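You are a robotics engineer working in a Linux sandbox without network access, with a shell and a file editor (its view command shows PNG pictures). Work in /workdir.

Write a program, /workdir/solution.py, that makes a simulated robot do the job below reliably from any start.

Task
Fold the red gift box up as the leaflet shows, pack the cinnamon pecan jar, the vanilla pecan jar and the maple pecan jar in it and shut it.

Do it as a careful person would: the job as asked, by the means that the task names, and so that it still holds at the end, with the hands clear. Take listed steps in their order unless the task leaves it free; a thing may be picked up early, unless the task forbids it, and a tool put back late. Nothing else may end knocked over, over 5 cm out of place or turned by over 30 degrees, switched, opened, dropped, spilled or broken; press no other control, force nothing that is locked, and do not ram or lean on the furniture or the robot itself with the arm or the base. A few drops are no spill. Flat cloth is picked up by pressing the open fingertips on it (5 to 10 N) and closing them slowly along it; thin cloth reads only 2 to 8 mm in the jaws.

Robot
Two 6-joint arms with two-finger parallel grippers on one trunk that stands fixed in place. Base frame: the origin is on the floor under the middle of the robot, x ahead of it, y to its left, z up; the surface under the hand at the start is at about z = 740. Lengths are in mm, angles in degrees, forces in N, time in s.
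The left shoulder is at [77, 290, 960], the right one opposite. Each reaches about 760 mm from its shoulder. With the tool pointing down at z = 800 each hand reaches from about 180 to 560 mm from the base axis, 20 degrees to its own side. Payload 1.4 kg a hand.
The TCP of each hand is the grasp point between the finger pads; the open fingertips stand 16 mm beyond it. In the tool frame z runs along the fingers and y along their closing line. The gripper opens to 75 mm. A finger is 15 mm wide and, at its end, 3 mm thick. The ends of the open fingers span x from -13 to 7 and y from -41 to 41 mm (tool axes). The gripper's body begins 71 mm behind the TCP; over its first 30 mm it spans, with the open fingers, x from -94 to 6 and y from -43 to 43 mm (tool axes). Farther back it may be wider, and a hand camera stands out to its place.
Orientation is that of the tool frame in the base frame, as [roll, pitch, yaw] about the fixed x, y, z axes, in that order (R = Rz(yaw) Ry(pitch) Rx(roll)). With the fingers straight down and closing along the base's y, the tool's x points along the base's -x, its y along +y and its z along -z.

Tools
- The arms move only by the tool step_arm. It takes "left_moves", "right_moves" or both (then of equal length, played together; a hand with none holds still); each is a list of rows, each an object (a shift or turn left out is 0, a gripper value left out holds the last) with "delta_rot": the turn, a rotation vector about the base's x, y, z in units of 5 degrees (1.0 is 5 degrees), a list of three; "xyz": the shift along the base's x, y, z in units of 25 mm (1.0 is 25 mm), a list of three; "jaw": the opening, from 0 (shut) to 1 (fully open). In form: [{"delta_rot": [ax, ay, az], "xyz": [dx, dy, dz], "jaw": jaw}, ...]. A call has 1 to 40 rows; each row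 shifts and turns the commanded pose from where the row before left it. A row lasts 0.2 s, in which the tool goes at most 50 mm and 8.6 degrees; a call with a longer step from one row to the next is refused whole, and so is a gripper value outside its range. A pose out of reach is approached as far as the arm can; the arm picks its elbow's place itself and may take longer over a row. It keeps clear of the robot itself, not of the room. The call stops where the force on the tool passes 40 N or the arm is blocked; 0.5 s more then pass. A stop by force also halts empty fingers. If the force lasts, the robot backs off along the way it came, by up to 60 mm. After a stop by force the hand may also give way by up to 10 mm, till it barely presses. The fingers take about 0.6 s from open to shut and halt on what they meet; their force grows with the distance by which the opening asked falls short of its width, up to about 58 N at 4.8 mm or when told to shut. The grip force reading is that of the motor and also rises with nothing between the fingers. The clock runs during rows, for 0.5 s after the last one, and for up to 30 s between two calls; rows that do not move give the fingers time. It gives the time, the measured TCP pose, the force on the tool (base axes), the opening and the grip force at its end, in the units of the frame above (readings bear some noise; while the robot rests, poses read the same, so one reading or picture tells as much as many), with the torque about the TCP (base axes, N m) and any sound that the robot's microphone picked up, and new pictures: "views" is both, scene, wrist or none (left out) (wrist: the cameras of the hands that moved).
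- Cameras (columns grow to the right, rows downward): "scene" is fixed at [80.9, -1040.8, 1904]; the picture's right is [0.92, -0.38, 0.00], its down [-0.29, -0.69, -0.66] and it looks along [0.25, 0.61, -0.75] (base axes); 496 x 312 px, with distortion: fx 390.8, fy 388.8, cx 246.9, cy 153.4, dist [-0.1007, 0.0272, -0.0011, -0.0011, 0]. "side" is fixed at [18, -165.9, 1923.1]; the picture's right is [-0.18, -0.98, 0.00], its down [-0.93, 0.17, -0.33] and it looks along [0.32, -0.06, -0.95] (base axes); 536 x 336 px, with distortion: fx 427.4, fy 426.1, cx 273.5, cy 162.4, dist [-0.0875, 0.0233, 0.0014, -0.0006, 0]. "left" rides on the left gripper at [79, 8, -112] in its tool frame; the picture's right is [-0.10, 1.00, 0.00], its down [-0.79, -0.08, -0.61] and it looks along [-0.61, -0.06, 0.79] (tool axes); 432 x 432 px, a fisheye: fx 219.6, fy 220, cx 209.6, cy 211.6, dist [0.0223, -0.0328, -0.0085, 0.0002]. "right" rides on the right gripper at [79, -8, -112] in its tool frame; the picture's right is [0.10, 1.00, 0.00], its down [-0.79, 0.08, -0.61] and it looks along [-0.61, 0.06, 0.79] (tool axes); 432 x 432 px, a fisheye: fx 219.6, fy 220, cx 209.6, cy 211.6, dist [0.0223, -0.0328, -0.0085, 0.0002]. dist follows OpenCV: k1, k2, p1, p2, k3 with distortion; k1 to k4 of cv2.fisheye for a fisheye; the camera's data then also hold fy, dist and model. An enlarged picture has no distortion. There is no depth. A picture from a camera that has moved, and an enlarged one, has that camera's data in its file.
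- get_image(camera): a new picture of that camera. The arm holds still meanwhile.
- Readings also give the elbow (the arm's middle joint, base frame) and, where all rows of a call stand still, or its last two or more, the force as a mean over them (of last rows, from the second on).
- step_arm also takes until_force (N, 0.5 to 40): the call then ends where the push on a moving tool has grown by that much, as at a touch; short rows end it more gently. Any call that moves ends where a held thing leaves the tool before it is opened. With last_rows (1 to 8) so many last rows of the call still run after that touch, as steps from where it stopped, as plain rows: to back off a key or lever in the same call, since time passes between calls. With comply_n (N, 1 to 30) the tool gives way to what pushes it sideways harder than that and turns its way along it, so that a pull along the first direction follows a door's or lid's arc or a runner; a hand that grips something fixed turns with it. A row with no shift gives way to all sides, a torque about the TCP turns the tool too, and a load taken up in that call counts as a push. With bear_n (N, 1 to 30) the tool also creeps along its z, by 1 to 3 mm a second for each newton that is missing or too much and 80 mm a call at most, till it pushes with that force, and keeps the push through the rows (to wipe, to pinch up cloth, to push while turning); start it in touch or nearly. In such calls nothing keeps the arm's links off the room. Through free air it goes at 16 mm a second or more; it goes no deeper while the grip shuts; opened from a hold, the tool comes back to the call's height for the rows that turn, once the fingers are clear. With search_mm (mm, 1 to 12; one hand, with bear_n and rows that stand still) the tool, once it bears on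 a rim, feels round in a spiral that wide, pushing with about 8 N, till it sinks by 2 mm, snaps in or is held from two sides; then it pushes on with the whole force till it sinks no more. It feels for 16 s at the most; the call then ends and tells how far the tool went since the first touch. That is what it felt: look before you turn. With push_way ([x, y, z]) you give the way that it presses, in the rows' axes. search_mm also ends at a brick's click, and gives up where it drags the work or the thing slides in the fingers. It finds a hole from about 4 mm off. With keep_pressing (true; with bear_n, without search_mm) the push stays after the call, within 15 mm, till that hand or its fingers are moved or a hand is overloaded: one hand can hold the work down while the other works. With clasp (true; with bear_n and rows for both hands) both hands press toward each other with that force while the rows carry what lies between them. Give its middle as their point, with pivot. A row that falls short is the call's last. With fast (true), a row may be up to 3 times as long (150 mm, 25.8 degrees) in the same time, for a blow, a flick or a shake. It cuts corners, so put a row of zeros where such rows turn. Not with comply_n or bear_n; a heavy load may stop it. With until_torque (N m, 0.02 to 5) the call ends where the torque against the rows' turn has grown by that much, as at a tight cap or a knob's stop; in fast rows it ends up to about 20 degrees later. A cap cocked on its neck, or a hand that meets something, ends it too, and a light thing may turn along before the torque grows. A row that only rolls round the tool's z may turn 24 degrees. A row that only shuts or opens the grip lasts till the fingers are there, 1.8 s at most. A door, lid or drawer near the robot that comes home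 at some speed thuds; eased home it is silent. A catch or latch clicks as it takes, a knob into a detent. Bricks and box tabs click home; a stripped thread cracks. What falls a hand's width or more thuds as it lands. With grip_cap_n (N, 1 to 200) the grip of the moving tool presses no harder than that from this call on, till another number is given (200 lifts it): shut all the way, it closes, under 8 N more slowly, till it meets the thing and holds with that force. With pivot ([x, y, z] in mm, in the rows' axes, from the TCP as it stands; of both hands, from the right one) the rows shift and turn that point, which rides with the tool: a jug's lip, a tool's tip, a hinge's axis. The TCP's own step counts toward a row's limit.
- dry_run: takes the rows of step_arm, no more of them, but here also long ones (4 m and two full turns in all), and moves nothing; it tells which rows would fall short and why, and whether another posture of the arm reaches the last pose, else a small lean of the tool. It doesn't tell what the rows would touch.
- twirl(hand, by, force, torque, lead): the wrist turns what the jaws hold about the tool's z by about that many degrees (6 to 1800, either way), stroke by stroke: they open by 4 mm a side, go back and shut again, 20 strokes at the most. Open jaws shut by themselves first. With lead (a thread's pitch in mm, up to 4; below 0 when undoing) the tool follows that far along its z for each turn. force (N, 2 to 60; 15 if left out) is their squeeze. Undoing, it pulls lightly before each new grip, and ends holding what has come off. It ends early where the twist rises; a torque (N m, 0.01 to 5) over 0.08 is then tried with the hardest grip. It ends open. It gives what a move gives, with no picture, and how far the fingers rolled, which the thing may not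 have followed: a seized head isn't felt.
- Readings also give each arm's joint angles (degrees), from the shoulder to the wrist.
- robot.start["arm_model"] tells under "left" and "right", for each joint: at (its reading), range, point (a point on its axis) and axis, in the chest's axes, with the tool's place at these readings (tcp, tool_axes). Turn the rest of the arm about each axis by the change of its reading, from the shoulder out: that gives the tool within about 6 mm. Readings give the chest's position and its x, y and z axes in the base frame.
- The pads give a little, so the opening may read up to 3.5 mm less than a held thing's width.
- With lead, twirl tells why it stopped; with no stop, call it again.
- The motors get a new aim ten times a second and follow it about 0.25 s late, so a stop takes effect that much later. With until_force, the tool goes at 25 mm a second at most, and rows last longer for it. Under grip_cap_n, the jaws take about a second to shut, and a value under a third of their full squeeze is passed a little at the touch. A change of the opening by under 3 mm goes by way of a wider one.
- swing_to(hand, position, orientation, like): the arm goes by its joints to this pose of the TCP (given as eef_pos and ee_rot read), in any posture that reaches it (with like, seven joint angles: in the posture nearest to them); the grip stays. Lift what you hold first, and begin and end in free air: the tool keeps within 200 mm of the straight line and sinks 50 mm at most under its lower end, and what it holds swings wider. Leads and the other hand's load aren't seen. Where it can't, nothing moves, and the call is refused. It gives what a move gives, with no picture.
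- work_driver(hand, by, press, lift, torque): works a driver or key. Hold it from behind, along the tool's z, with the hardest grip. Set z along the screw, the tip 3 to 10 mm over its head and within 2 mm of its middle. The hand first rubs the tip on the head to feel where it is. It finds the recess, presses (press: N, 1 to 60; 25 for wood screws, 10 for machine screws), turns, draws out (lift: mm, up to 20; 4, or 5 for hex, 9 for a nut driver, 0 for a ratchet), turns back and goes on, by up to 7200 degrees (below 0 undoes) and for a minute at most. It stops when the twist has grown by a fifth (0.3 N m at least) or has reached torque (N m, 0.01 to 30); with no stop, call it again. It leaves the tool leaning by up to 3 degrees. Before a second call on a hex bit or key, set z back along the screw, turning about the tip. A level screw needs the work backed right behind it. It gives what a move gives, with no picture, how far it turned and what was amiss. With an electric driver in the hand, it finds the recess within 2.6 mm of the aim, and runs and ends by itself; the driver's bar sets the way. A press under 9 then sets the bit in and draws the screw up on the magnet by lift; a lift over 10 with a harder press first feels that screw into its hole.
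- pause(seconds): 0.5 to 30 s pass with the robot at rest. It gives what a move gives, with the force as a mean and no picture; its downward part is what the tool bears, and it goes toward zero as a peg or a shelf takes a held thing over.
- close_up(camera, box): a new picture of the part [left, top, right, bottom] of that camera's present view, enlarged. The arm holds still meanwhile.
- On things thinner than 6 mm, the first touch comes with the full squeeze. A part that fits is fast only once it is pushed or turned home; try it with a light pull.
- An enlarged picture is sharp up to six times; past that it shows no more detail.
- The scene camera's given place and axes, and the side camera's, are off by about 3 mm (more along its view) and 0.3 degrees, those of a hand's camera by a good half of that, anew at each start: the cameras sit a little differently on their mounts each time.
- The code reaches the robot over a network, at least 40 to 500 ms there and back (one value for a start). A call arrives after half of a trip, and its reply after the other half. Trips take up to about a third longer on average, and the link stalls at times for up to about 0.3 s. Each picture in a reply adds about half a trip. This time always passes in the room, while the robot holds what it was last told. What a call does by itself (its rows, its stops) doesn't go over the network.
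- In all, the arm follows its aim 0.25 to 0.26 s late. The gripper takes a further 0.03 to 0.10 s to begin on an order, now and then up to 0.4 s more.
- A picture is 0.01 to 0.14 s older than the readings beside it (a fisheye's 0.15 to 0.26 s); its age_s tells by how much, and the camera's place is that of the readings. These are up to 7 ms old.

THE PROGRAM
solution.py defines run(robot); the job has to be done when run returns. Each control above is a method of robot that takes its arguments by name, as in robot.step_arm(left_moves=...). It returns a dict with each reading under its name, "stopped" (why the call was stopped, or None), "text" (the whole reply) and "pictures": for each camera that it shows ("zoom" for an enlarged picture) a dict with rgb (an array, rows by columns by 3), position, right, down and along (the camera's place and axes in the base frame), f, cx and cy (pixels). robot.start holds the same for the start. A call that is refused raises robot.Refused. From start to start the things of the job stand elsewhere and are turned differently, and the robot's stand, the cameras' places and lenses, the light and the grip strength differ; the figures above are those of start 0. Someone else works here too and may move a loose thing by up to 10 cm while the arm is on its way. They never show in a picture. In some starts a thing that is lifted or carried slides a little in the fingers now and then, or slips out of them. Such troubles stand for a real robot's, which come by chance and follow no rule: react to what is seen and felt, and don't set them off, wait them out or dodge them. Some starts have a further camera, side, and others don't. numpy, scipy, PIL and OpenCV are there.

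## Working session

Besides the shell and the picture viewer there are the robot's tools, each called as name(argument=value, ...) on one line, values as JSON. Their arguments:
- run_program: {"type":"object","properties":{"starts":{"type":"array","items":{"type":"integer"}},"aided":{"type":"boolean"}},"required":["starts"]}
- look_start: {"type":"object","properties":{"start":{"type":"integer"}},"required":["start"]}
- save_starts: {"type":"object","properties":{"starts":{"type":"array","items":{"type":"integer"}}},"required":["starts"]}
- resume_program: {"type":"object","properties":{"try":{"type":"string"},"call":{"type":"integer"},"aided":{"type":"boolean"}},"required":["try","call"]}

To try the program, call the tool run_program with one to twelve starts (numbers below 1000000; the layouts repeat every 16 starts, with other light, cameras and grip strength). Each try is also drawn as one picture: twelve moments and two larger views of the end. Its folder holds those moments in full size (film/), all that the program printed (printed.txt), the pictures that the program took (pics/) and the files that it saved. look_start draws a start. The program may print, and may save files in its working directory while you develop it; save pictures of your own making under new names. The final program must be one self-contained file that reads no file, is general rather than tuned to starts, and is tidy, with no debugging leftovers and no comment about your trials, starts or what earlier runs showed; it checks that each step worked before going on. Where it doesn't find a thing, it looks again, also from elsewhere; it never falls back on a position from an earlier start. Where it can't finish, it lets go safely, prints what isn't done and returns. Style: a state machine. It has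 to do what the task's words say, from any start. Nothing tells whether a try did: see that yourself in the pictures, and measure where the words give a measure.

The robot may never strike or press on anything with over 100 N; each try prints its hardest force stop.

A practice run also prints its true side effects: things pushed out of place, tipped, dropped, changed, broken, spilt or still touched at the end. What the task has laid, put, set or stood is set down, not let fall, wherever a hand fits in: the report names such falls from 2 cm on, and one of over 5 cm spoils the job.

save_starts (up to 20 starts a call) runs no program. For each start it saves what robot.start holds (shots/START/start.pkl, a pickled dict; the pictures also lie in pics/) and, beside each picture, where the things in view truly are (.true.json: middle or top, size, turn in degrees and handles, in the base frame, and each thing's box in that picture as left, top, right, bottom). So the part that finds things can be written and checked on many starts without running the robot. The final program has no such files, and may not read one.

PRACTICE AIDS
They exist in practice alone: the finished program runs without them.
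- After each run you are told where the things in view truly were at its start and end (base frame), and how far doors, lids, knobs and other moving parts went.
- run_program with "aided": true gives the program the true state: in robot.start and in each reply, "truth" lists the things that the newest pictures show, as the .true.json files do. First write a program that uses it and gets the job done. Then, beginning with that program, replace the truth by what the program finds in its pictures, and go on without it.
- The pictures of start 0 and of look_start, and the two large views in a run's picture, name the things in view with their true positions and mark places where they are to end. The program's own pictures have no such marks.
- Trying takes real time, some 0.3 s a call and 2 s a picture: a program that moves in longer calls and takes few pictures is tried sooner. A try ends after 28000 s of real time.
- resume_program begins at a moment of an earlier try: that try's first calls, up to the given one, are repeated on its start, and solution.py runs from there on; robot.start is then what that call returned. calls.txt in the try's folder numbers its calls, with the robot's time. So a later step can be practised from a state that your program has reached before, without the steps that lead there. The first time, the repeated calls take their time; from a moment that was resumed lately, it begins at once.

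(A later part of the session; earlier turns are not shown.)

```bash
cd /workdir && cat src/f_fold.py
```

```text
# ---------------------------------------------------------------- folding

EAR_X, BOX_X = 365, 425
BLANK_EDGE = EDGE_POINT[::3]


def choose_work_place(table):
    """Where to lay the blank: near the middle, on the table, and with room for the hands at its sides."""
    def cost(place):
        stands = (place, Place(EAR_X, place.y, 0))
        blank = min(table.clearance(stand.world(BLANK_EDGE)[:, :2]).min() for stand in stands)
        hands = table.clearance(stands[1].world([(x, y, 0) for x in (0, 50) for y in (238, -238)])[:, :2]).min()
        return place.y ** 2 + 20 * place.x + 100 * max(18 - blank, 0) ** 2 + 4 * max(90 - hands, 0) ** 2

    nearest = np.clip(table.front + 143, 400, 440)
    return min((Place(x, y, 0) for x in np.arange(nearest, 441, 10) for y in range(-130, 131, 5)), key=cost)


def plan_slide(table, box, target):
    """Poses that take the flat blank to the target past the things on the table."""
    span = target.pose - box.pose

    def route(shares, detour):
        via = box.pose + span * shares + vec(0, detour, 0)
        return np.r_[np.linspace(box.pose, via, 9), np.linspace(via, target.pose, 9)[1:]]

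    def cost(poses):
        edges = np.array([Place(*pose).world(BLANK_EDGE)[:, :2] for pose in poses])
        length = np.linalg.norm(np.diff(edges, axis=0), axis=-1).mean(1).sum()
        near_robot = np.maximum(150 - edges[..., 0].min(1), 0).mean()
        return length + 2 * near_robot + np.sqrt((np.maximum(16 - table.clearance(edges), 0) ** 4).sum())

    return min((route(shares, detour) for shares in itertools.product((0.5, 0, 1), repeat=3)
                for detour in (0, -40, 40)), key=cost)


def slide_blank(rig, poses):
    """Draws the flat blank along the poses with two fingertips, as far as it turns by 45 degrees."""
    poses = [pose for pose in poses if abs(pose[2] - poses[0][2]) <= 45]
    half_turn = (poses[-1][2] - poses[0][2]) / 2
    paths = {}
    for hand in rig.hands:
        grip = vec(25, 0, 3) + rz(-rig.box.yaw - half_turn) @ vec(0, 124 * hand.side, 0)
        spots = np.array([Place(*pose).world(grip) for pose in poses])
        leans = np.interp(np.linalg.norm(spots[:, :2] - hand.foot, axis=1), (475, 550), (0, 18))
        paths[hand] = [goal(Place(*spot[:2], 0), hand, 3 * UP, lean, 4 + lean)._replace(push=7 * way - 10 * UP)
                       for spot, lean, way in zip(spots, leans, unit(np.diff(spots, axis=0, prepend=spots[:1])))]
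    rig.approach({hand: path[0]._replace(position=path[0].position + 15 * UP, push=ZERO)
                  for hand, path in paths.items()}, 70)
    rig.land(rig.hands, 15, 10)
    rig.go({hand: [target._replace(position=target.position + hand.goal.position - path[0].position) for target in path]
            for hand, path in paths.items()}, step=15)
    tell(rig, 'slid')  #dev
    rig.shift(rig.hands, push=-10 * UP)
    rig.shift(rig.hands, 25 * UP, push=ZERO, step=10)
    rig.box = rig.box.moved(poses[-1])


def check_grip(hands, what):
    tell(hands, 'grip ' + what)  #dev
    if min(hand.opening for hand in hands) < 0.8:
        raise Trouble(f'the fingers missed the {what}')


class Hinge:
    """A crease that lies on the table and the panel on it, as one hand works on them."""

    def __init__(self, rig, hand, name, point, outward, length, width, aside=0):
        self.box, self.hand, self.name, self.length, self.width, self.aside = rig.box, hand, name, length, width, aside
        self.point, self.outward = vec(*point, HALF_CARD), vec(*outward, 0)
        self.angle = self.box[name]
        self.bite = min((length * cos_sin(self.angle)[1] - 7.5) / cos_sin(55)[1], 18)

    def along(self, angle):
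        cos, sin = cos_sin(angle)
        return cos * self.outward + sin * UP

    def goal(self, offset, angle, jaw=0, across=0, push=ZERO):
        """The fingertips at an offset from the crease, the fingers in line with a panel at that angle.

        across picks a point between the fingertips, toward the inner one.
        """
        point = self.point + offset
        if self.outward[0]:
            return goal(self.box, self.hand, point, self.aside, 90 - angle, -90, jaw, (0, across, 16), push)
        return goal(self.box, self.hand, point, 90 - angle, self.aside, 0, jaw, (0, -across, 16), push)

    def held(self, angle, jaw=0, withdrawn=0):
        return self.goal((self.length - self.bite + withdrawn) * self.along(angle), angle, jaw)


def front_hinge(rig):
    return Hinge(rig, rig.right, 'front', (-56.5, 40), (-1, 0), 65.2, 200)


def ear_hinge(rig, hand, aside):
    return Hinge(rig, hand, 'back_ear' + hand.tag, (82, 100), (0, 1), 52, 60, aside)


def side_hinge(rig, hand):
    return Hinge(rig, hand, 'inner' + hand.tag, (0, 174), (0, 1), 64.2, 107)


def pry(rig, hinges, height):
    """Pinches flat panels between their edge and their crease and rocks them up a little."""
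    hands, length = [hinge.hand for hinge in hinges], hinges[0].length
    wide = min(length + 11, 75)
    rig.approach({hinge.hand: hinge.goal(hinge.outward * length / 2 + 10 * UP, 87.5, wide) for hinge in hinges}, height)
    above = {hand: hand.goal.position[2] for hand in hands}
    rig.land(hands, 10, 20)
    level = {hand: hand.goal.position[2] - above[hand] + 11.5 for hand in hands}
    note('level', list(level.values()))  #dev

    def play(steps, lift=0, **options):
        rig.go({hinge.hand: [hinge.goal((level[hinge.hand] + lift) * UP - hinge.outward * (gap - length) / 2, angle,
                                        gap if gap == wide else gap - 12, gap / 2, -press * UP)
                             for angle, gap, press in steps] for hinge in hinges}, **options)

    for low, top, press in ((87.5, 118, 20), (89, 120, 14), (89, 120, 12)):
        play([(low, wide, 0.7 * press)] * 2 + [(low, length, press)] * 5, grip_cap_n=12)
        play([(angle, length, press) for angle in (89, 91, 93, 96, top)], turn=4)
        tell(hands, 'rocked')  #dev
        play([(top, wide, 8)] * 2)
    play([(100, wide, 0)], lift=30, grip_cap_n=200)
    rig.glance(hands, {hinge.name: 14 for hinge in hinges})


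def clamp(rig, hinges, height):
    """Takes slightly raised panels by their edges and brings them up to 55 degrees."""
    ready, shut, lift = {}, {}, {}
    for hinge in hinges:
        def bitten(angle):
            return hinge.length * hinge.along(angle) - hinge.bite * hinge.along(55)

        tip = bitten(hinge.angle) - HALF_CARD * UP
        ready[hinge.hand] = hinge.goal(tip + hinge.outward * (5 + hinge.bite * cos_sin(55)[0]), 55, 30, -15)
        shut[hinge.hand] = [hinge.goal(tip, 55, jaw, -max(jaw, 20) / 2) for jaw in (30, 20, 20, 0)]
        lift[hinge.hand] = [hinge.goal(bitten(angle), 55, 0, -across)
                            for angle, across in np.linspace((hinge.angle, 6), (55, 0), 6)]
    rig.approach(ready, height)
    rig.go(shut, step=6, grip_cap_n=200)
    rig.go(lift)
    check_grip(list(ready), 'panel')


def bend_up(rig, hinge, top):
    """Bends a clamped panel to that angle, follows it back and lets go."""
    rest = rest_angle(top) + 4
    rig.go({hinge.hand: [hinge.held(angle) for angle in arc(55, top)]})
    tell([hinge.hand], 'bent')  #dev
    rig.go({hinge.hand: [hinge.held(angle) for angle in arc(top, rest)]
            + [hinge.held(rest, 30)] * 3 + [hinge.held(rest, 30, hinge.bite + 15)]})


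def push_over(rig, hinges, top):
    """Presses standing panels over with the tips of the shut fingers, and lets them come back."""
    def touch(hinge, angle, load, gap=0):
        radius, normal = hinge.length - 12, hinge.along(angle + 90)
        return hinge.goal(radius * hinge.along(angle) - (4.5 + gap) * normal - 3 * UP, 70,
                          push=load * normal * crease_moment(hinge.width, angle) / radius)

    rig.approach({hinge.hand: touch(hinge, hinge.angle, 0, 12) for hinge in hinges}, 85)
    rig.go({hinge.hand: [touch(hinge, angle, min(load, 1))
                         for angle, load in np.linspace((hinge.angle, 0), (top, 1.9), 16)] for hinge in hinges})
    tell(rig, 'over')  #dev
    rig.go({hinge.hand: [touch(hinge, angle, load, 10 * (1 - load) ** 3)
                         for angle, load in np.linspace((top, 0.8), (rest_angle(top), 0), 8)] for hinge in hinges})
    rig.shift([hinge.hand for hinge in hinges], 35 * UP)


def twist_front_ears(rig, place):
    """Takes both front ears, carries the blank by them to the place and bends them far in, one by one."""
    box = rig.box

    def grip(hand, angle, jaw=0, at=place):
        cos, sin = cos_sin(angle)
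        point = vec(-56.5, 100, HALF_CARD) + ry(box['front'] - 90) @ vec(36 * sin, 36 * cos, 38)
        return goal(at, hand, point, back=90 - box['front'], spin=min(90 - angle, 70), jaw=jaw)

    start = {hand: box['front_ear' + hand.tag] for hand in rig.hands}
    rig.approach({hand: grip(hand, start[hand], 60, box)._replace(position=grip(hand, start[hand], 60, box).position
                                                                  + 45 * UP) for hand in rig.hands}, 85)
    rig.shift(rig.hands, -45 * UP, step=20)
    rig.go({hand: [grip(hand, angle, jaw, box)
                   for angle, jaw in np.linspace((start[hand], 50), (max(start[hand], 20), 0), 6)]
            for hand in rig.hands}, grip_cap_n=200)
    check_grip(rig.hands, 'front ears')
    rig.go({hand: [grip(hand, angle, 0, box) for angle in arc(max(start[hand], 20), 72)] + [grip(hand, 72)]
            for hand in rig.hands})
    rig.box = box.moved(place.pose)
    for hand in rig.hands:
        rig.go({hand: [grip(hand, angle) for angle in arc(72, 163)]})
        rig.go({hand: [grip(hand, angle) for angle in arc(163, 85)]})
    rig.go({hand: [grip(hand, 85, 40)] * 3 for hand in rig.hands})


def side_point(outer, curl, reach, proud=0):
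    """The point of a side's inner wall at that reach from its crease, standing proud of its outer face."""
    def ray(angle):
        return vec(0, *cos_sin(angle))

    return (vec(0, 103.2, HALF_CARD) + 65 * ray(outer) + 6.9 * ray(outer + curl / 2)
            + reach * ray(outer + curl) + proud * ray(outer + curl - 90))


def bend_sides(rig, hinges):
    """Stands the clamped sides upright, follows them back and lets go."""
    def held(hinge, outer, curl, jaw=0, withdrawn=0):
        point = side_point(outer, curl, hinge.length - hinge.bite + withdrawn)
        return goal(hinge.box, hinge.hand, point, 90 - outer - curl, jaw=jaw)

    rig.go({hinge.hand: [held(hinge, outer, max(55 - outer, 4)) for outer in range(0, 90, 8)] for hinge in hinges})
    tell(rig, 'sides up')  #dev
    rig.go({hinge.hand: [held(hinge, outer, 8) for outer in range(80, 45, -8)]
            + [held(hinge, 48, 8, 30)] * 3 + [held(hinge, 48, 8, 30, 35)] for hinge in hinges})


def carry(rig, hands, place):
    """Takes the box, which the hands hold, to the place."""
    box = rig.box
    rig.go({hand: [hand.goal._replace(position=place.world(box.local(hand.goal.position)),
                                      axes=place.axes @ box.axes.T @ hand.goal.axes)] for hand in hands}, 15, 4)
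    rig.box = box.moved(place.pose)


def raise_back_wall(rig, place):
    """Stands the back wall up by its ears; ends at the place with the right hand holding both right ears."""
    box, left, right = rig.box, rig.left, rig.right

    def ear(hand, wall, lean, jaw=0, withdrawn=0):
        point = vec(56.5, 100, 0) + ry(-wall) @ vec(40, 0, 28) + withdrawn * ry(-lean) @ UP
        return goal(box, hand, point, back=lean, jaw=jaw)

    start = box['back']
    rig.approach({right: ear(right, start, start, 30, 40), left: ear(left, 55, 18, 30, 50)}, 125)
    rig.go({right: [ear(right, start, start, 30)]})
    rig.go({right: [ear(right, start, start)]}, grip_cap_n=200)
    check_grip([right], 'right back ear')
    rig.go({right: [ear(right, angle, angle) for angle in arc(start, 57)]})
    rig.go({left: [ear(left, 55, 18, 30)]})
    rig.go({left: [ear(left, 55, 18)]}, grip_cap_n=200)
    check_grip([left], 'left back ear')
    rig.go({right: [ear(right, 57, 57, 30)] * 3 + [ear(right, 57, 45, 30, 70), goal(box, right, (-20, 110, 140), 0, 30)]})
    rig.go({left: [ear(left, angle, angle - 37) for angle in arc(55, 89)]})
    carry(rig, [left, right], place)

    rig.go({right: [goal(rig.box, right, (-10, 110, 120), 0, 20, jaw=75)]})
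    rig.box = rig.box.folded({'back': 89, **both(back_ear=90)})
    rig.glance(rig.hands, {})
    rig.travel({right: goal(rig.box, right, (2, 100, 26), 0, 30, jaw=24)}, 85)
    rig.settle([right])
    rig.shift([right], jaw=0, grip_cap_n=10)
    rig.shift([right], -12 * UP, push=-12 * UP, step=2)
    rig.shift([right], push=-4 * UP, grip_cap_n=200)
    check_grip([right], 'right ears')
    rig.shift([left], jaw=25)
    rig.shift([left], vec(-50, 0, 70))


def roll_side(rig, hand):
    """Stands a side up, rolls its inner wall over the ears and presses till the tabs click home."""
    box = rig.box
    outer, curl = box['outer' + hand.tag], box['top' + hand.tag] + box['inner' + hand.tag]

    def touch(outer, curl, gap=0, sunk=0, press=0):
        lean = min(np.clip(105 - outer - curl, 30, 50), (180 - curl) / 2)
        point = side_point(outer, curl, 45, 1.5 + 3 * (outer + curl < 150)) + vec(20, gap, -sunk)
        if curl > 85:
            jaw = np.clip((104.2 - point[1]) / cos_sin(lean)[0], 8, 75)
        else:
            jaw = np.interp(outer + curl, (70, 140), (0, 60))
        return goal(box, hand, point, lean, 43, 0, jaw, (0, -jaw / 2, 16), -0.55 * press * UP)

    rig.travel({hand: touch(outer, curl, gap=32)}, 135)
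    rig.settle([hand])
    clicks = rig.clicks
    snap('roll0', (0, 70 * hand.side, 50))  #dev
    curls = np.interp(range(7), (0, 3, 6), (curl, min(curl + 15, max(curl, 70)), max(curl, 70)))
    rig.go({hand: [touch(*angles) for angles in zip(np.linspace(outer, 90, 7), curls)] + [touch(90, max(curl, 90))]})
    snap('roll90', (0, 70 * hand.side, 50))  #dev
    rig.go({hand: [touch(90, angle, press=3) for angle in arc(max(curl, 90), 180, step=7)]})
    snap('roll180', (0, 70 * hand.side, 50))  #dev
    for press in (22, 28, 34, 40, 46):
        rig.go({hand: [touch(90, 180, sunk=4, press=press)]}, step=3)
        tell([hand], 'press %d clicks %d' % (press, rig.clicks - clicks))  #dev
        snap('press', (0, 70 * hand.side, 50))  #dev
        if hand.force[2] > (20 if rig.clicks >= clicks + 2 else 30):
            break
    rig.go({hand: [touch(90, 180, sunk=4, press=10)]})
    return rig.clicks > clicks


def wall_grip(box, hand, jaw, withdrawn=0):
    """The fingers astride a side wall near its front end."""
    return goal(box, hand, (-30 - withdrawn, 100, 54 + withdrawn), 0, 40, 0, jaw)


def take_walls(rig, hands):
    rig.go({hand: [goal(rig.box, hand, (-80, 190, 160), 10, 20, -40, 36)] for hand in hands})
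    rig.approach({hand: wall_grip(rig.box, hand, 36, 30) for hand in hands}, 100)
    rig.go({hand: [wall_grip(rig.box, hand, 36), wall_grip(rig.box, hand, 6)] for hand in hands}, grip_cap_n=200)


def leave_walls(rig, hands):
    rig.shift(hands, jaw=26, push=ZERO)
    rig.shift(hands, vec(-30, 0, 80))
    rig.go({hand: [goal(rig.box, hand, (-70, 170, 170), 10, 20, -40, 36)] for hand in hands})
```

```bash
cd /workdir && cat src/i_job.py
```

```text
# ---------------------------------------------------------------- the state machine

class Job:
    """Each state checks what the last look showed, does one thing, looks, and names the next state."""
    # state: (what is not done if it fails, how often it may run, the creases that it moves)
    STATES = {
        'find_blank': ('finding the box', 3, ()),
        'map_table': ('finding the jars', 3, ()),
        'clear_jars': ('putting the jars out of the way', 9, ()),
        'place_blank': ('bringing the blank to the work place', 9, ()),
        'front_wall': ('raising the front wall', 12, ('front', *both(front_ear=0))),
        'front_ears': ('folding the front ears in', 4, ('front', *both(front_ear=0))),
        'back_ears': ('folding the back ears in', 18, (*both(back_ear=0),)),
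        'side_walls': ('raising the side walls', 10, (*both(outer=0, inner=0),)),
        'lock_sides': ('locking the side walls', 7, ('back', *both(outer=0, inner=0))),
        'pack_jars': ('packing the jars', 12, ()),
        'fold_wings': ('folding the lid wings in', 8, ('lid', *both(wing=0))),
        'shut_lid': ('shutting the lid', 9, ('lid', 'flap')),
    }

    def __init__(self, robot):
        self.rig = Rig(robot)
        self.table = self.work = None
        self.jars, self.packed = {}, {}
        self.locked = []
        self.tucks = 0
        self.visits = Counter()

    def find_blank(self):
        """Finds the blank, and learns the hands' errors by looking at it from several postures."""
        rig = self.rig
        rig.go({hand: [goal(Place(0, 0, 0), hand, (340, 110 + 40 * self.visits['find_blank'], 190), jaw=75)]
                for hand in rig.hands})
        fixed, views = rig.fixed_views(), [rig.view(hand) for hand in rig.hands]
        box = search_box(fixed + views, Box(0, 0, 0))
        fit = fit_outline([align_view(view, box) for view in views] + fixed, box, spreads(box, 20),
                          [(15, 5)] * 2 + [(3, 0.3)] * len(fixed), (16, 12, 8, 5, 3, 3))
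        if min(fit.hits[:2]) < 80:
            raise Trouble('the blank is not to be seen')
        for hand, *sighting in zip(rig.hands, views, fit.views, fit.covariances):
            hand.learn(*sighting)
        seen(rig, rig.hands, views, box, fit, [1, 1], 20, ())  #dev
        rig.box = fit.box
        middle = Place(0, rig.box.world((60, 0, 0))[1] / 2, 0)
        for point, *attitude in (((330, 100, 80), 30, 0, -50), ((400, 130, 80), 10, 30, 20),
                                 ((280, 150, 80), -15, -15, -20), ((330, 140, 80), 0, 0, -80)):
            rig.go({hand: [goal(middle, hand, point, *attitude)] for hand in rig.hands})
            views = [rig.view(hand) for hand in rig.hands]
            if rig.measure(rig.hands, views, rig.box, 0, view_spread=(10, 3)) is None:
                raise Trouble('the blank is not where it was')
        return 'map_table'

    def survey(self):
        """Views of the whole table from above; the stands change from one survey to the next."""
        rig, views = self.rig, []
        self.visits['survey'] += 1
        shift = (0, 35, -35)[self.visits['survey'] % 3 - 1]
        for point, *attitude in (((370, 230 + shift, 215), 0, 18, 0), ((330, 400 + shift, 200), 0, 0, -20),
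                                 ((430, 340 - shift, 200), 10, 15, -50)):
            rig.go({hand: [goal(Place(0, 0, 0), hand, point, *attitude, jaw=75)] for hand in rig.hands})
            views += [rig.view(hand) for hand in rig.hands]
        self.jars = {jar: spot for jar, spot in find_jars(views).items() if jar not in self.packed}
        surveyed(self, views)  #dev
        return views

    def map_table(self):
        views = self.rig.watch() + self.survey()
        if len(self.jars) < len(JARS):
            return 'map_table'
        views += self.rig.fixed_views()
        self.table = TableMap(views, self.rig.box, self.jars)
        self.work = choose_work_place(self.table)
        mapped(self, views)  #dev
        return 'clear_jars'

    def jar_setting(self, jar):
        """The hand on a jar's side, the jar's spot and those of the other jars on the table."""
        spot = self.jars[jar]
        others = [other for name, other in self.jars.items() if name != jar]
        return self.rig.left if spot[1] > 0 else self.rig.right, spot, others

    def put_aside(self, jar, poses):
        hand, spot, others = self.jar_setting(jar)
        take, put = plan_parking(self.rig, hand, spot, self.table, others, poses)
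        note('park', jar, take.place.pose, put.place.pose, take.lean)  #dev
        del self.jars[jar]
        park_jar(self.rig, jar, take, put, self.table, others)
        self.jars[jar] = put.place.pose[:2]
        step_aside(self.rig, hand)

    def clear_jars(self):
        if len(self.jars) < len(JARS):
            self.survey()
            return 'clear_jars'
        poses = plan_slide(self.table, self.rig.box, self.work)
        for jar in JARS:
            hand, spot, others = self.jar_setting(jar)
            if in_the_way([spot], poses)[0] or not plan_grasp(self.rig, hand, spot, PACK_LEAN, self.table, others):
                self.put_aside(jar, poses)
                return 'clear_jars'
        self.rig.watch()
        return 'place_blank'

    def place_blank(self):
        rig = self.rig
        if (np.abs(rig.box.pose - self.work.pose) < (15, 15, 7)).all():
            return 'front_wall'
        slide_blank(rig, plan_slide(self.table, rig.box, self.work))
        rig.watch()
        return 'place_blank'

    def make_room(self, hand):
        """Takes the other hand out of this one's way."""
        other = self.rig.other(hand)
        self.rig.travel({other: goal(self.rig.box, other, (0, 240, 110), 10)}, 110)

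    def front_wall(self):
        rig, hinge = self.rig, front_hinge(self.rig)
        if hinge.angle > 72:
            return 'front_ears'
        if hinge.angle < 38:
            self.make_room(hinge.hand)
            if hinge.angle < 12:
                pry(rig, [hinge], 40)
            else:
                clamp(rig, [hinge], 40)
                bend_up(rig, hinge, 108)
                rig.watch({'front': 52})
            return 'front_wall'
        rig.approach({rig.left: goal(rig.box, rig.left, (38, 62, 13), 20, 10)}, 90)
        rig.land([rig.left], 10, 27)
        push_over(rig, [Hinge(rig, rig.right, 'front', (-56.5, 40), (-1, 0), 65.2, 200, 20)], 157)
        rig.watch({'front': 82, **both(front_ear=-34)})
        return 'front_wall'

    def front_ears(self):
        if self.rig.box.least('front_ear') > 72:
            return 'back_ears'
        twist_front_ears(self.rig, Place(EAR_X, self.work.y, 0))
        self.rig.watch(both(front_ear=85))
        return 'front_ears'

    def back_ears(self):
        rig = self.rig
        if rig.box.least('back_ear') > 80:
            return 'side_walls'
        for hand in rig.hands:
            hinge = ear_hinge(rig, hand, 20)
            if hinge.angle < 40:
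                self.make_room(hand)
                if hinge.angle < 12:
                    pry(rig, [ear_hinge(rig, hand, 10)], 90)
                else:
                    clamp(rig, [hinge], 40)
                    bend_up(rig, hinge, 118)
                    rig.watch({hinge.name: 60})
                return 'back_ears'
        push_over(rig, [ear_hinge(rig, hand, 20) for hand in rig.hands], 172)
        rig.watch(both(back_ear=95))
        return 'back_ears'

    def side_walls(self):
        rig = self.rig
        hinges = [side_hinge(rig, hand) for hand in rig.hands if rig.box['outer' + hand.tag] < 20]
        if not hinges:
            return 'lock_sides'
        flat = [hinge for hinge in hinges if hinge.angle < 12]
        if flat:
            pry(rig, flat, 90)
        else:
            clamp(rig, hinges, 40)
            bend_sides(rig, hinges)
            rig.watch(both(outer=38, inner=22))
        return 'side_walls'

    def lock_sides(self):
        rig = self.rig
        if len(self.locked) == 2:
            return 'pack_jars'
        if self.locked:
            hand = rig.right
            take_walls(rig, [rig.left])
        else:
            hand = rig.left
            raise_back_wall(rig, Place(BOX_X, 0, 0))
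            rig.glance([hand], {})
        clicked = roll_side(rig, hand)
        leave_walls(rig, rig.hands)
        if clicked:
            folds = {'outer': 90, 'top': 80, 'inner': 99, 'front_ear': 89.5, 'back_ear': 89.5}
            rig.box = rig.box.folded({'front': 87, **{name + hand.tag: angle for name, angle in folds.items()}})
        loose = ['outerL', 'outerR'] + ['inner' + tag for tag in 'LR' if not rig.box['top' + tag]]
        rig.watch({'back': 83, **{name: rig.box[name] for name in loose}})
        if rig.box['outer' + hand.tag] > 80:
            self.locked.append(hand)
        return 'lock_sides'

    def centre_box(self):
        """Takes the standing box back to the middle if it has left it, and tells whether it had."""
        rig, middle = self.rig, Place(BOX_X, 0, 0)
        if (np.abs(rig.box.pose - middle.pose) < (18, 30, 7)).all():
            return False
        take_walls(rig, rig.hands)
        carry(rig, rig.hands, middle)
        leave_walls(rig, rig.hands)
        rig.watch()
        return True

    def jars_inside(self, views):
        """The jars that stand in the box, each with its place across it."""
        box = self.rig.box
        lids = [lid for view in views
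                for lid in find_lids(view, box.pose[:2] - 130, box.pose[:2] + 130, JAR_HEIGHT + 3, 1.5)]
        places = {lid.jar: box.local((*lid.spot, TABLE)) for lid in sorted(lids, key=lambda lid: lid.score)}
        note('inside', places)  #dev
        return {jar: place[1] for jar, place in places.items() if abs(place[0]) < 38 and abs(place[1]) < 78}

    def pack_jars(self):
        rig = self.rig
        waiting = [jar for jar in JARS if jar not in self.packed]
        if not waiting:
            return 'fold_wings'
        jar = waiting[0]
        if jar not in self.jars:
            self.survey()
        elif not self.centre_box():
            hand, spot, others = self.jar_setting(jar)
            grasp = plan_grasp(rig, hand, spot, PACK_LEAN, self.table, others)
            step_aside(rig, rig.other(hand))
            if grasp:
                free = [slot for slot in SLOTS if all(abs(slot - taken) > 28 for taken in self.packed.values())]
                del self.jars[jar]
                pack_jar(rig, jar, grasp, min(free, key=lambda slot: hand.side * slot))
            else:
                self.put_aside(jar, [rig.box.pose])
        self.packed.update(self.jars_inside(rig.watch()))
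        return 'pack_jars'

    def fold_wings(self):
        rig = self.rig
        if rig.box.least('wing') > 85:
            return 'shut_lid'
        if self.centre_box():
            return 'fold_wings'
        if rig.box.least('wing') < 38:
            crease_wings(rig, Place(BOX_X, 0, 0))
            rig.watch({'lid': 2, **both(wing=47)})
        else:
            squeeze_wings(rig)
            rig.watch({'lid': 2, **both(wing=93)})
        return 'fold_wings'

    def shut_lid(self):
        rig, box = self.rig, self.rig.box
        slope = 180 - box['back'] - box['lid']
        if slope < 6 and box['flap'] > 70:
            return 'done'
        if slope < 22 and box['flap'] > 70:
            step_aside(rig, rig.right)
            press_lid(rig, rig.left, box['lid'] - 25)
            rig.watch({'lid': 96, 'flap': 82})
        elif self.centre_box():
            pass
        elif box['flap'] < 42:
            crease_flap(rig)
            rig.watch({'lid': 2, 'flap': 55})
        else:
            step_aside(rig, rig.right)
            self.tucks += 1
            tuck(rig, rig.left, 97 + 4 * self.tucks)
            rig.watch({'lid': 96, 'flap': 82})
        return 'shut_lid'

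    def let_go(self):
        """Sets down a jar that a hand still holds, opens the fingers and draws the hands back."""
        rig = self.rig
        for hand in rig.hands:
            try:
                if hand.goal.jaw == 0 and hand.opening > 36:
                    rig.shift([hand], (TABLE + GRASP_HEIGHT - hand.goal.position[2]) * UP, step=8, until_force=12)
            except Trouble:
                pass
            try:
                rig.shift([hand], jaw=min(hand.opening + 16, 75), push=ZERO, grip_cap_n=200)
                rig.shift([hand], 15 * UP - 35 * hand.goal.axes[:, 2], step=15)
            except Trouble:
                pass

    def recover(self, state):
        """After a trouble: lets go and looks at the box afresh."""
        self.let_go()
        if self.rig.box and state != 'find_blank':
            self.rig.watch({name: self.rig.box[name] for name in self.STATES[state][2]})

    def run(self, state='find_blank'):
        """Runs the states; gives the one that could not be finished, or 'done'."""
        troubled = False
        while state != 'done' and self.visits[state] < self.STATES[state][1]:
            enter(self, state, troubled)  #dev
            self.visits[state] += 1
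            try:
                if troubled:
                    self.recover(state)
                state, troubled = getattr(self, state)(), False
            except (Trouble, self.rig.robot.Refused) as trouble:
                print(f'{self.STATES[state][0]}: {trouble}')
                troubled = True
        if troubled:
            self.let_go()
        return state


def run(robot):
    state = Job(robot).run()
    if state != 'done':
        steps = [step for step, _, _ in Job.STATES.values()]
        print('Not done:', ', '.join(steps[list(Job.STATES).index(state):]))
```

```bash
cd /workdir && cat src/g_jars.py src/h_lid.py
```

```text
# ---------------------------------------------------------------- handling the jars

GRASP_HEIGHT, PACK_LEAN = 27, 28
SLOTS = (-56, 0, 56)
Grasp = namedtuple('Grasp', 'hand place lean')


def jar_goal(grasp, height, jaw):
    return goal(grasp.place, grasp.hand, height * UP, 0, grasp.lean, 0, jaw, ZERO)


def plan_grasp(rig, hand, spot, lean, table, others):
    """The heading from which the hand best takes or sets down a jar at that spot, or None."""
    options, joints = [], hand.arm.home
    for heading in range(10, -111, -10):
        grasp = Grasp(hand, Place(*spot, hand.side * heading), lean)
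        misses, slack = [], []
        for height in (90, GRASP_HEIGHT):
            joints, miss = hand.arm.inverse(*jar_goal(grasp, height, 75)[:2], joints)
            misses.append(miss)
            slack.append(np.abs(hand.arm.range - joints[:, None]).min())
        target = jar_goal(grasp, GRASP_HEIGHT, 75)
        camera = target.position + target.axes @ vec(104, 0, -140)
        camera_free = camera[2] > TABLE + 60 or table.clearance(camera[:2], others) > 35
        if max(misses) < 1 and min(slack) > 5 and camera_free:
            fingers = grasp.place.world([(x, y, 0) for x in (-20, 15) for y in (-45, 45)])[:, :2]
            bearing = np.degrees(np.arctan2(*(spot - hand.foot)[::-1]))
            room = min(table.clearance(fingers, others).min(), 25)
            options.append((room + 0.3 * min(*slack, 25) - 0.08 * abs(heading + 20 - hand.side * bearing), grasp))
    return next((grasp for _, grasp in sorted(options, key=lambda option: -option[0])
                 if rig.reaches(hand, [jar_goal(grasp, height, 75) for height in (110, GRASP_HEIGHT - 8)])), None)


def in_the_way(spots, poses):
    """Which jar spots the sliding blank, the folding hands or the standing lid would need."""
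    work = Place(*poses[-1])
    swept = np.concatenate([Place(*pose).world(BLANK_EDGE)[:, :2] for pose in [*poses[::2], poses[-1]]])
    brushed = np.array([np.linalg.norm(swept - spot, axis=1).min() < JAR_RADIUS + 20 for spot in spots])
    x, y = np.transpose(spots)
    beside = (x > EAR_X - 100) & (x < EAR_X + 125) & (abs(y - work.y) < 350)
    return brushed | beside | (abs(y) < 225) | (abs(y - work.y) < 200)


def plan_parking(rig, hand, spot, table, others, poses):
    """How to take a jar and where to put it so that it is out of the way and can be packed from there."""
    spots = table.spots[::5, ::5][table.inland[::5, ::5] > JAR_RADIUS + 20]
    spots = spots[(hand.side * spots[:, 1] > 0) & (table.clearance(spots, others) > JAR_RADIUS + 35)]
    for margin in ((0, 0), (-12, 0), (12, 0), (0, -12 * hand.side)):
        spots = spots[~in_the_way(spots + margin, poses)]
    reach = np.linalg.norm(spots - hand.foot, axis=1)
    costs = (np.linalg.norm(spots - spot, axis=1) + 3 * np.maximum(abs(reach - 400) - 130, 0)
             + 4 * np.maximum(95 - table.clearance(spots, others), 0))
    for lean in (PACK_LEAN, 14, 0, 38, -14, 45, 49):
        take = plan_grasp(rig, hand, spot, lean, table, others)
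        for target in spots[np.argsort(costs)][:12] if take else ():
            put = plan_grasp(rig, hand, target, lean, table, others)
            if put and plan_grasp(rig, hand, target, PACK_LEAN, table, others):
                return take, put
    raise Trouble('there is no room to put a jar aside')


def check_jar(hand):
    tell([hand], 'jar')  #dev
    if hand.opening < 36:
        raise Trouble('the jar is not in the fingers')


def gate(box, hand, jaw):
    """The point beside the box by which a hand passes the standing lid."""
    return goal(box, hand, (-20, 255, 105), PACK_LEAN, 0, -90, jaw, ZERO)


def take_jar(rig, jar, grasp):
    """Looks for the jar from just above it, and takes it."""
    hand = grasp.hand
    rig.travel({hand: jar_goal(grasp, 85, 75)}, 90)
    rig.settle([hand])
    spot = grasp.place.pose[:2]
    view = rig.view(hand)
    lids = [lid for lid in find_lids(view, spot - 60, spot + 60, cell=1.0) if np.linalg.norm(lid.spot - spot) < 20]
    seen_jar(rig, jar, view, spot, lids)  #dev
    if not lids:
        raise Trouble(f'the {jar} jar is not where it was')
    grasp = grasp._replace(place=Place(*max(lids, key=lambda lid: lid.score).spot, grasp.place.yaw))
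    rig.go({hand: [jar_goal(grasp, 75, 75), jar_goal(grasp, GRASP_HEIGHT, 75)]}, step=20)
    rig.settle([hand])
    rig.go({hand: [jar_goal(grasp, GRASP_HEIGHT, 0)]}, grip_cap_n=30)
    check_jar(hand)
    return grasp


def carry_jar(rig, hand, path):
    for target in path:
        rig.go({hand: [target]})
        check_jar(hand)


def set_jar_down(rig, hand, target, lift):
    rig.go({hand: [target]}, step=12)
    check_jar(hand)
    rig.shift([hand], jaw=58, grip_cap_n=200)
    rig.shift([hand], lift * UP, step=20)


def park_jar(rig, jar, take, put, table, others):
    take = take_jar(rig, jar, take)
    free_way = table.clearance(np.linspace(take.place.pose[:2], put.place.pose[:2], 20), others).min() > 55
    height = GRASP_HEIGHT + (16 if free_way else 58)
    carry_jar(rig, take.hand, [jar_goal(take, height, 0), jar_goal(put, height, 0)])
    rig.settle([take.hand])
    set_jar_down(rig, take.hand, jar_goal(put, GRASP_HEIGHT - 2, 0), 70)


def pack_jar(rig, jar, grasp, slot):
    box, hand = rig.box, grasp.hand

    def over_slot(height):
        return goal(rig.box, hand, (2, hand.side * slot, height), PACK_LEAN, 0, -90, 0, ZERO)

    rig.go({hand: [gate(box, hand, 75)]})
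    grasp = take_jar(rig, jar, grasp)
    carry_jar(rig, hand, [jar_goal(grasp, 90, 0), gate(box, hand, 0), over_slot(105)])
    rig.aim([hand])
    set_jar_down(rig, hand, over_slot(GRASP_HEIGHT + 1), 82)


# ---------------------------------------------------------------- the lid

def crease_wings(rig, place):
    """Clamps both wings of the standing lid, bends them in and takes the box to the place by them."""
    box = rig.box
    leaning = 98 - box['back']

    def grip(hand, wing, lid, jaw=0, withdrawn=0, at=place):
        name = 'wing' + hand.tag
        lean = frames({'back': box['back'], 'lid': max(lid, leaning * (1 - wing / 90)), name: wing})[name][0]
        tilt = np.interp(wing, (60, 95), (36, 30))
        axes = at.axes @ lean @ ry(90) @ rx(-tilt * hand.side) @ rz(-90 * hand.side) @ DOWN
        point = panel_point(name, (196, 133 * hand.side, 0), back=box['back'], lid=lid, **{name: wing})
        return Goal(at.world(point) - (16 + withdrawn) * axes[:, 2], axes, jaw, ZERO)

    start = {hand: box['wing' + hand.tag] for hand in rig.hands}
    rig.approach({hand: grip(hand, start[hand], box['lid'], 40, 30, box) for hand in rig.hands}, 150)
    rig.go({hand: [grip(hand, start[hand], lid, jaw, 0, box)
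                   for lid, jaw in ((box['lid'], 40), (box['lid'], 20), (box['lid'], 12), (leaning, 12), (leaning, 0))]
            for hand in rig.hands}, grip_cap_n=200)
    check_grip(rig.hands, 'wings')
    rig.go({hand: [grip(hand, wing, np.interp(wing, (0, 50), (leaning, 7)))
                   for wing in [*np.linspace(start[hand], 100, 13), 80, 60]]
            + [grip(hand, 56, 4, 30)] * 3 + [grip(hand, 56, 4, 30, 35)] for hand in rig.hands})
    rig.box = box.moved(place.pose)


def squeeze_wings(rig):
    """Pushes the open fingers over the wings' creases and squeezes the wings flat against the lid."""
    box = rig.box

    def fork(hand, y, jaw, gap, force=0):
        point = panel_point('lid', (188, y, -HALF_CARD - gap), back=box['back'], lid=box['lid'])
        return goal(box, hand, point, 57, 0, -90, jaw, (0, max(jaw, 12) / 2, 16), vec(0, -force, 0))

    def play(*steps, **options):
        rig.go({hand: [fork(hand, *step) for step in steps] for hand in rig.hands}, **options)

    play((165, 36, 9), (145, 36, 9))
    rig.aim(rig.hands)
    play((115, 36, 9), (92, 42, 7, 4), (70, 40, 0, 4), step=10)
    play((65, 30, 0, 2), (62, 20, 0, 1), *[(62, 8, 0)] * 3)
    tell(rig, 'squeezed')  #dev
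    play((64, 25, 0), (75, 40, 2), (100, 44, 5), (160, 44, 5))


def crease_flap(rig, top=110):
    """Bends the tuck flap over with the left hand while the right one holds the box."""
    hand, holder = rig.left, rig.right
    take_walls(rig, [holder])
    box = rig.box
    back, lid, rest = box['back'], box['lid'], rest_angle(top)
    first = max(104 - back - lid, box['flap'])

    def grip(lid, flap, jaw=0, withdrawn=0, aside=0, load=0):
        lean = frames({'back': back, 'lid': lid, 'flap': max(flap, first)})['flap'][0]
        axes = box.axes @ lean @ ry(90) @ rx(-np.interp(flap, (20, 70), (30, 18))) @ rz(-90) @ DOWN
        point = panel_point('flap', (270, 40 + aside, 0), back=back, lid=lid, flap=flap)
        cos, sin = cos_sin(back + lid)
        return Goal(box.world(point) - (16 + withdrawn) * axes[:, 2], axes, jaw, load * box.axes @ vec(sin, 0, -cos))

    rig.go({hand: [grip(lid, box['flap'], 44, 35, 100), grip(lid, box['flap'], 44, 35)]})
    rig.aim([hand])
    rig.go({hand: [grip(lid, box['flap'], 44), grip(lid, box['flap'], 20), grip(lid, first, 10), grip(lid, first)]},
           grip_cap_n=200)
    check_grip([hand], 'tuck flap')
    laid_back = 170 - back - top
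    rig.go({hand: [grip(np.interp(flap, (first, 60, top), (lid, 0, laid_back)), flap, load=flap / 60)
                   for flap in np.linspace(first, top, 12)]})
    tell(rig, 'flap top', hand)  #dev
    returning = zip(np.linspace(laid_back, 14, 6), np.interp(range(6), (0, 4), (top, rest + 3)))
    rig.go({hand: [grip(*angles) for angles in returning] + [grip(8, rest, 30)] * 3
            + [grip(8, rest, 30, 35), grip(8, rest - 30, 30, 45, 130)]})
    leave_walls(rig, [holder])


def step_aside(rig, hand):
    rig.go({hand: [goal(Place(BOX_X, 0, 0), hand, (-60, 330, 200), 15, 0, -70)]})


def lid_spot(box, lid):
    return panel_point('lid', (188, 0, -HALF_CARD), back=box['back'], lid=lid)


def press_lid(rig, hand, start):
    """Presses the lid home with the rear one of the open fingers."""
    box = rig.box

    def press(lid, force):
        return goal(box, hand, lid_spot(box, lid), 10, 5, -90, 75, (0, 37.5, 16), -force * UP)

    rig.go({hand: [press(start, 2)] * 2})
    tell(rig, 'flap free', hand)  #dev
    rig.go({hand: [press(lid, 4) for lid in arc(start, 180 - box['back'], step=5)]})
    tell(rig, 'pressed', hand)  #dev
    rig.shift([hand], 160 * UP, push=ZERO)


def tuck(rig, hand, bend):
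    """Pushes the open fingers over the flap's crease till it has that bend, and lowers it into the box."""
    box = rig.box
    back, lid, flap = box['back'], box['lid'], box['flap']

    def fork(lid, flap, gap=0):
        proud = HALF_CARD + gap + 3 * (lid + flap < 90)
        front = panel_point('flap', (275, 0, -proud), back=back, lid=lid, flap=flap)
        span = lid_spot(box, lid) - front
        jaw = min(np.linalg.norm(span), 54)
        lean = max(np.degrees(np.arctan2(span[2], span[0])), np.interp(flap, (0, 70), (18, 4)))
        cos, sin = cos_sin(180 - back - lid - flap)
        load = crease_moment(175, flap) / 50 * np.interp(flap, (80, 100), (1, 0))
        return goal(box, hand, front, np.interp(lid + flap, (80, 170), (28, 12)), lean, -90, jaw, (0, -jaw / 2, 16),
                    -load * vec(sin, 0, cos))

    ready = fork(lid, flap, 15)._replace(push=ZERO)
    rig.go({hand: [ready._replace(position=ready.position + offset)
                   for offset in (box.axes @ vec(-30, 190 * hand.side, 10), 12 * UP, ZERO)]})
    rig.aim([hand])
    rig.go({hand: [fork(*angles) for angles in np.linspace((lid, flap), (lid + 6, 95), 7)[1:]]})
    rig.go({hand: [fork(lid + 6, angle) for angle in (98, bend, bend)]})
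    rig.settle([hand])
    tell(rig, 'forked', hand)  #dev
    entered = 160 - back
    rig.go({hand: [fork(angle, bend) for angle in arc(lid + 6, entered - 15, step=12)]})
    tell(rig, 'lowered', hand)  #dev
    rig.go({hand: [fork(angle, bend) for angle in arc(entered - 15, entered, step=5)]})
    press_lid(rig, hand, entered)
```

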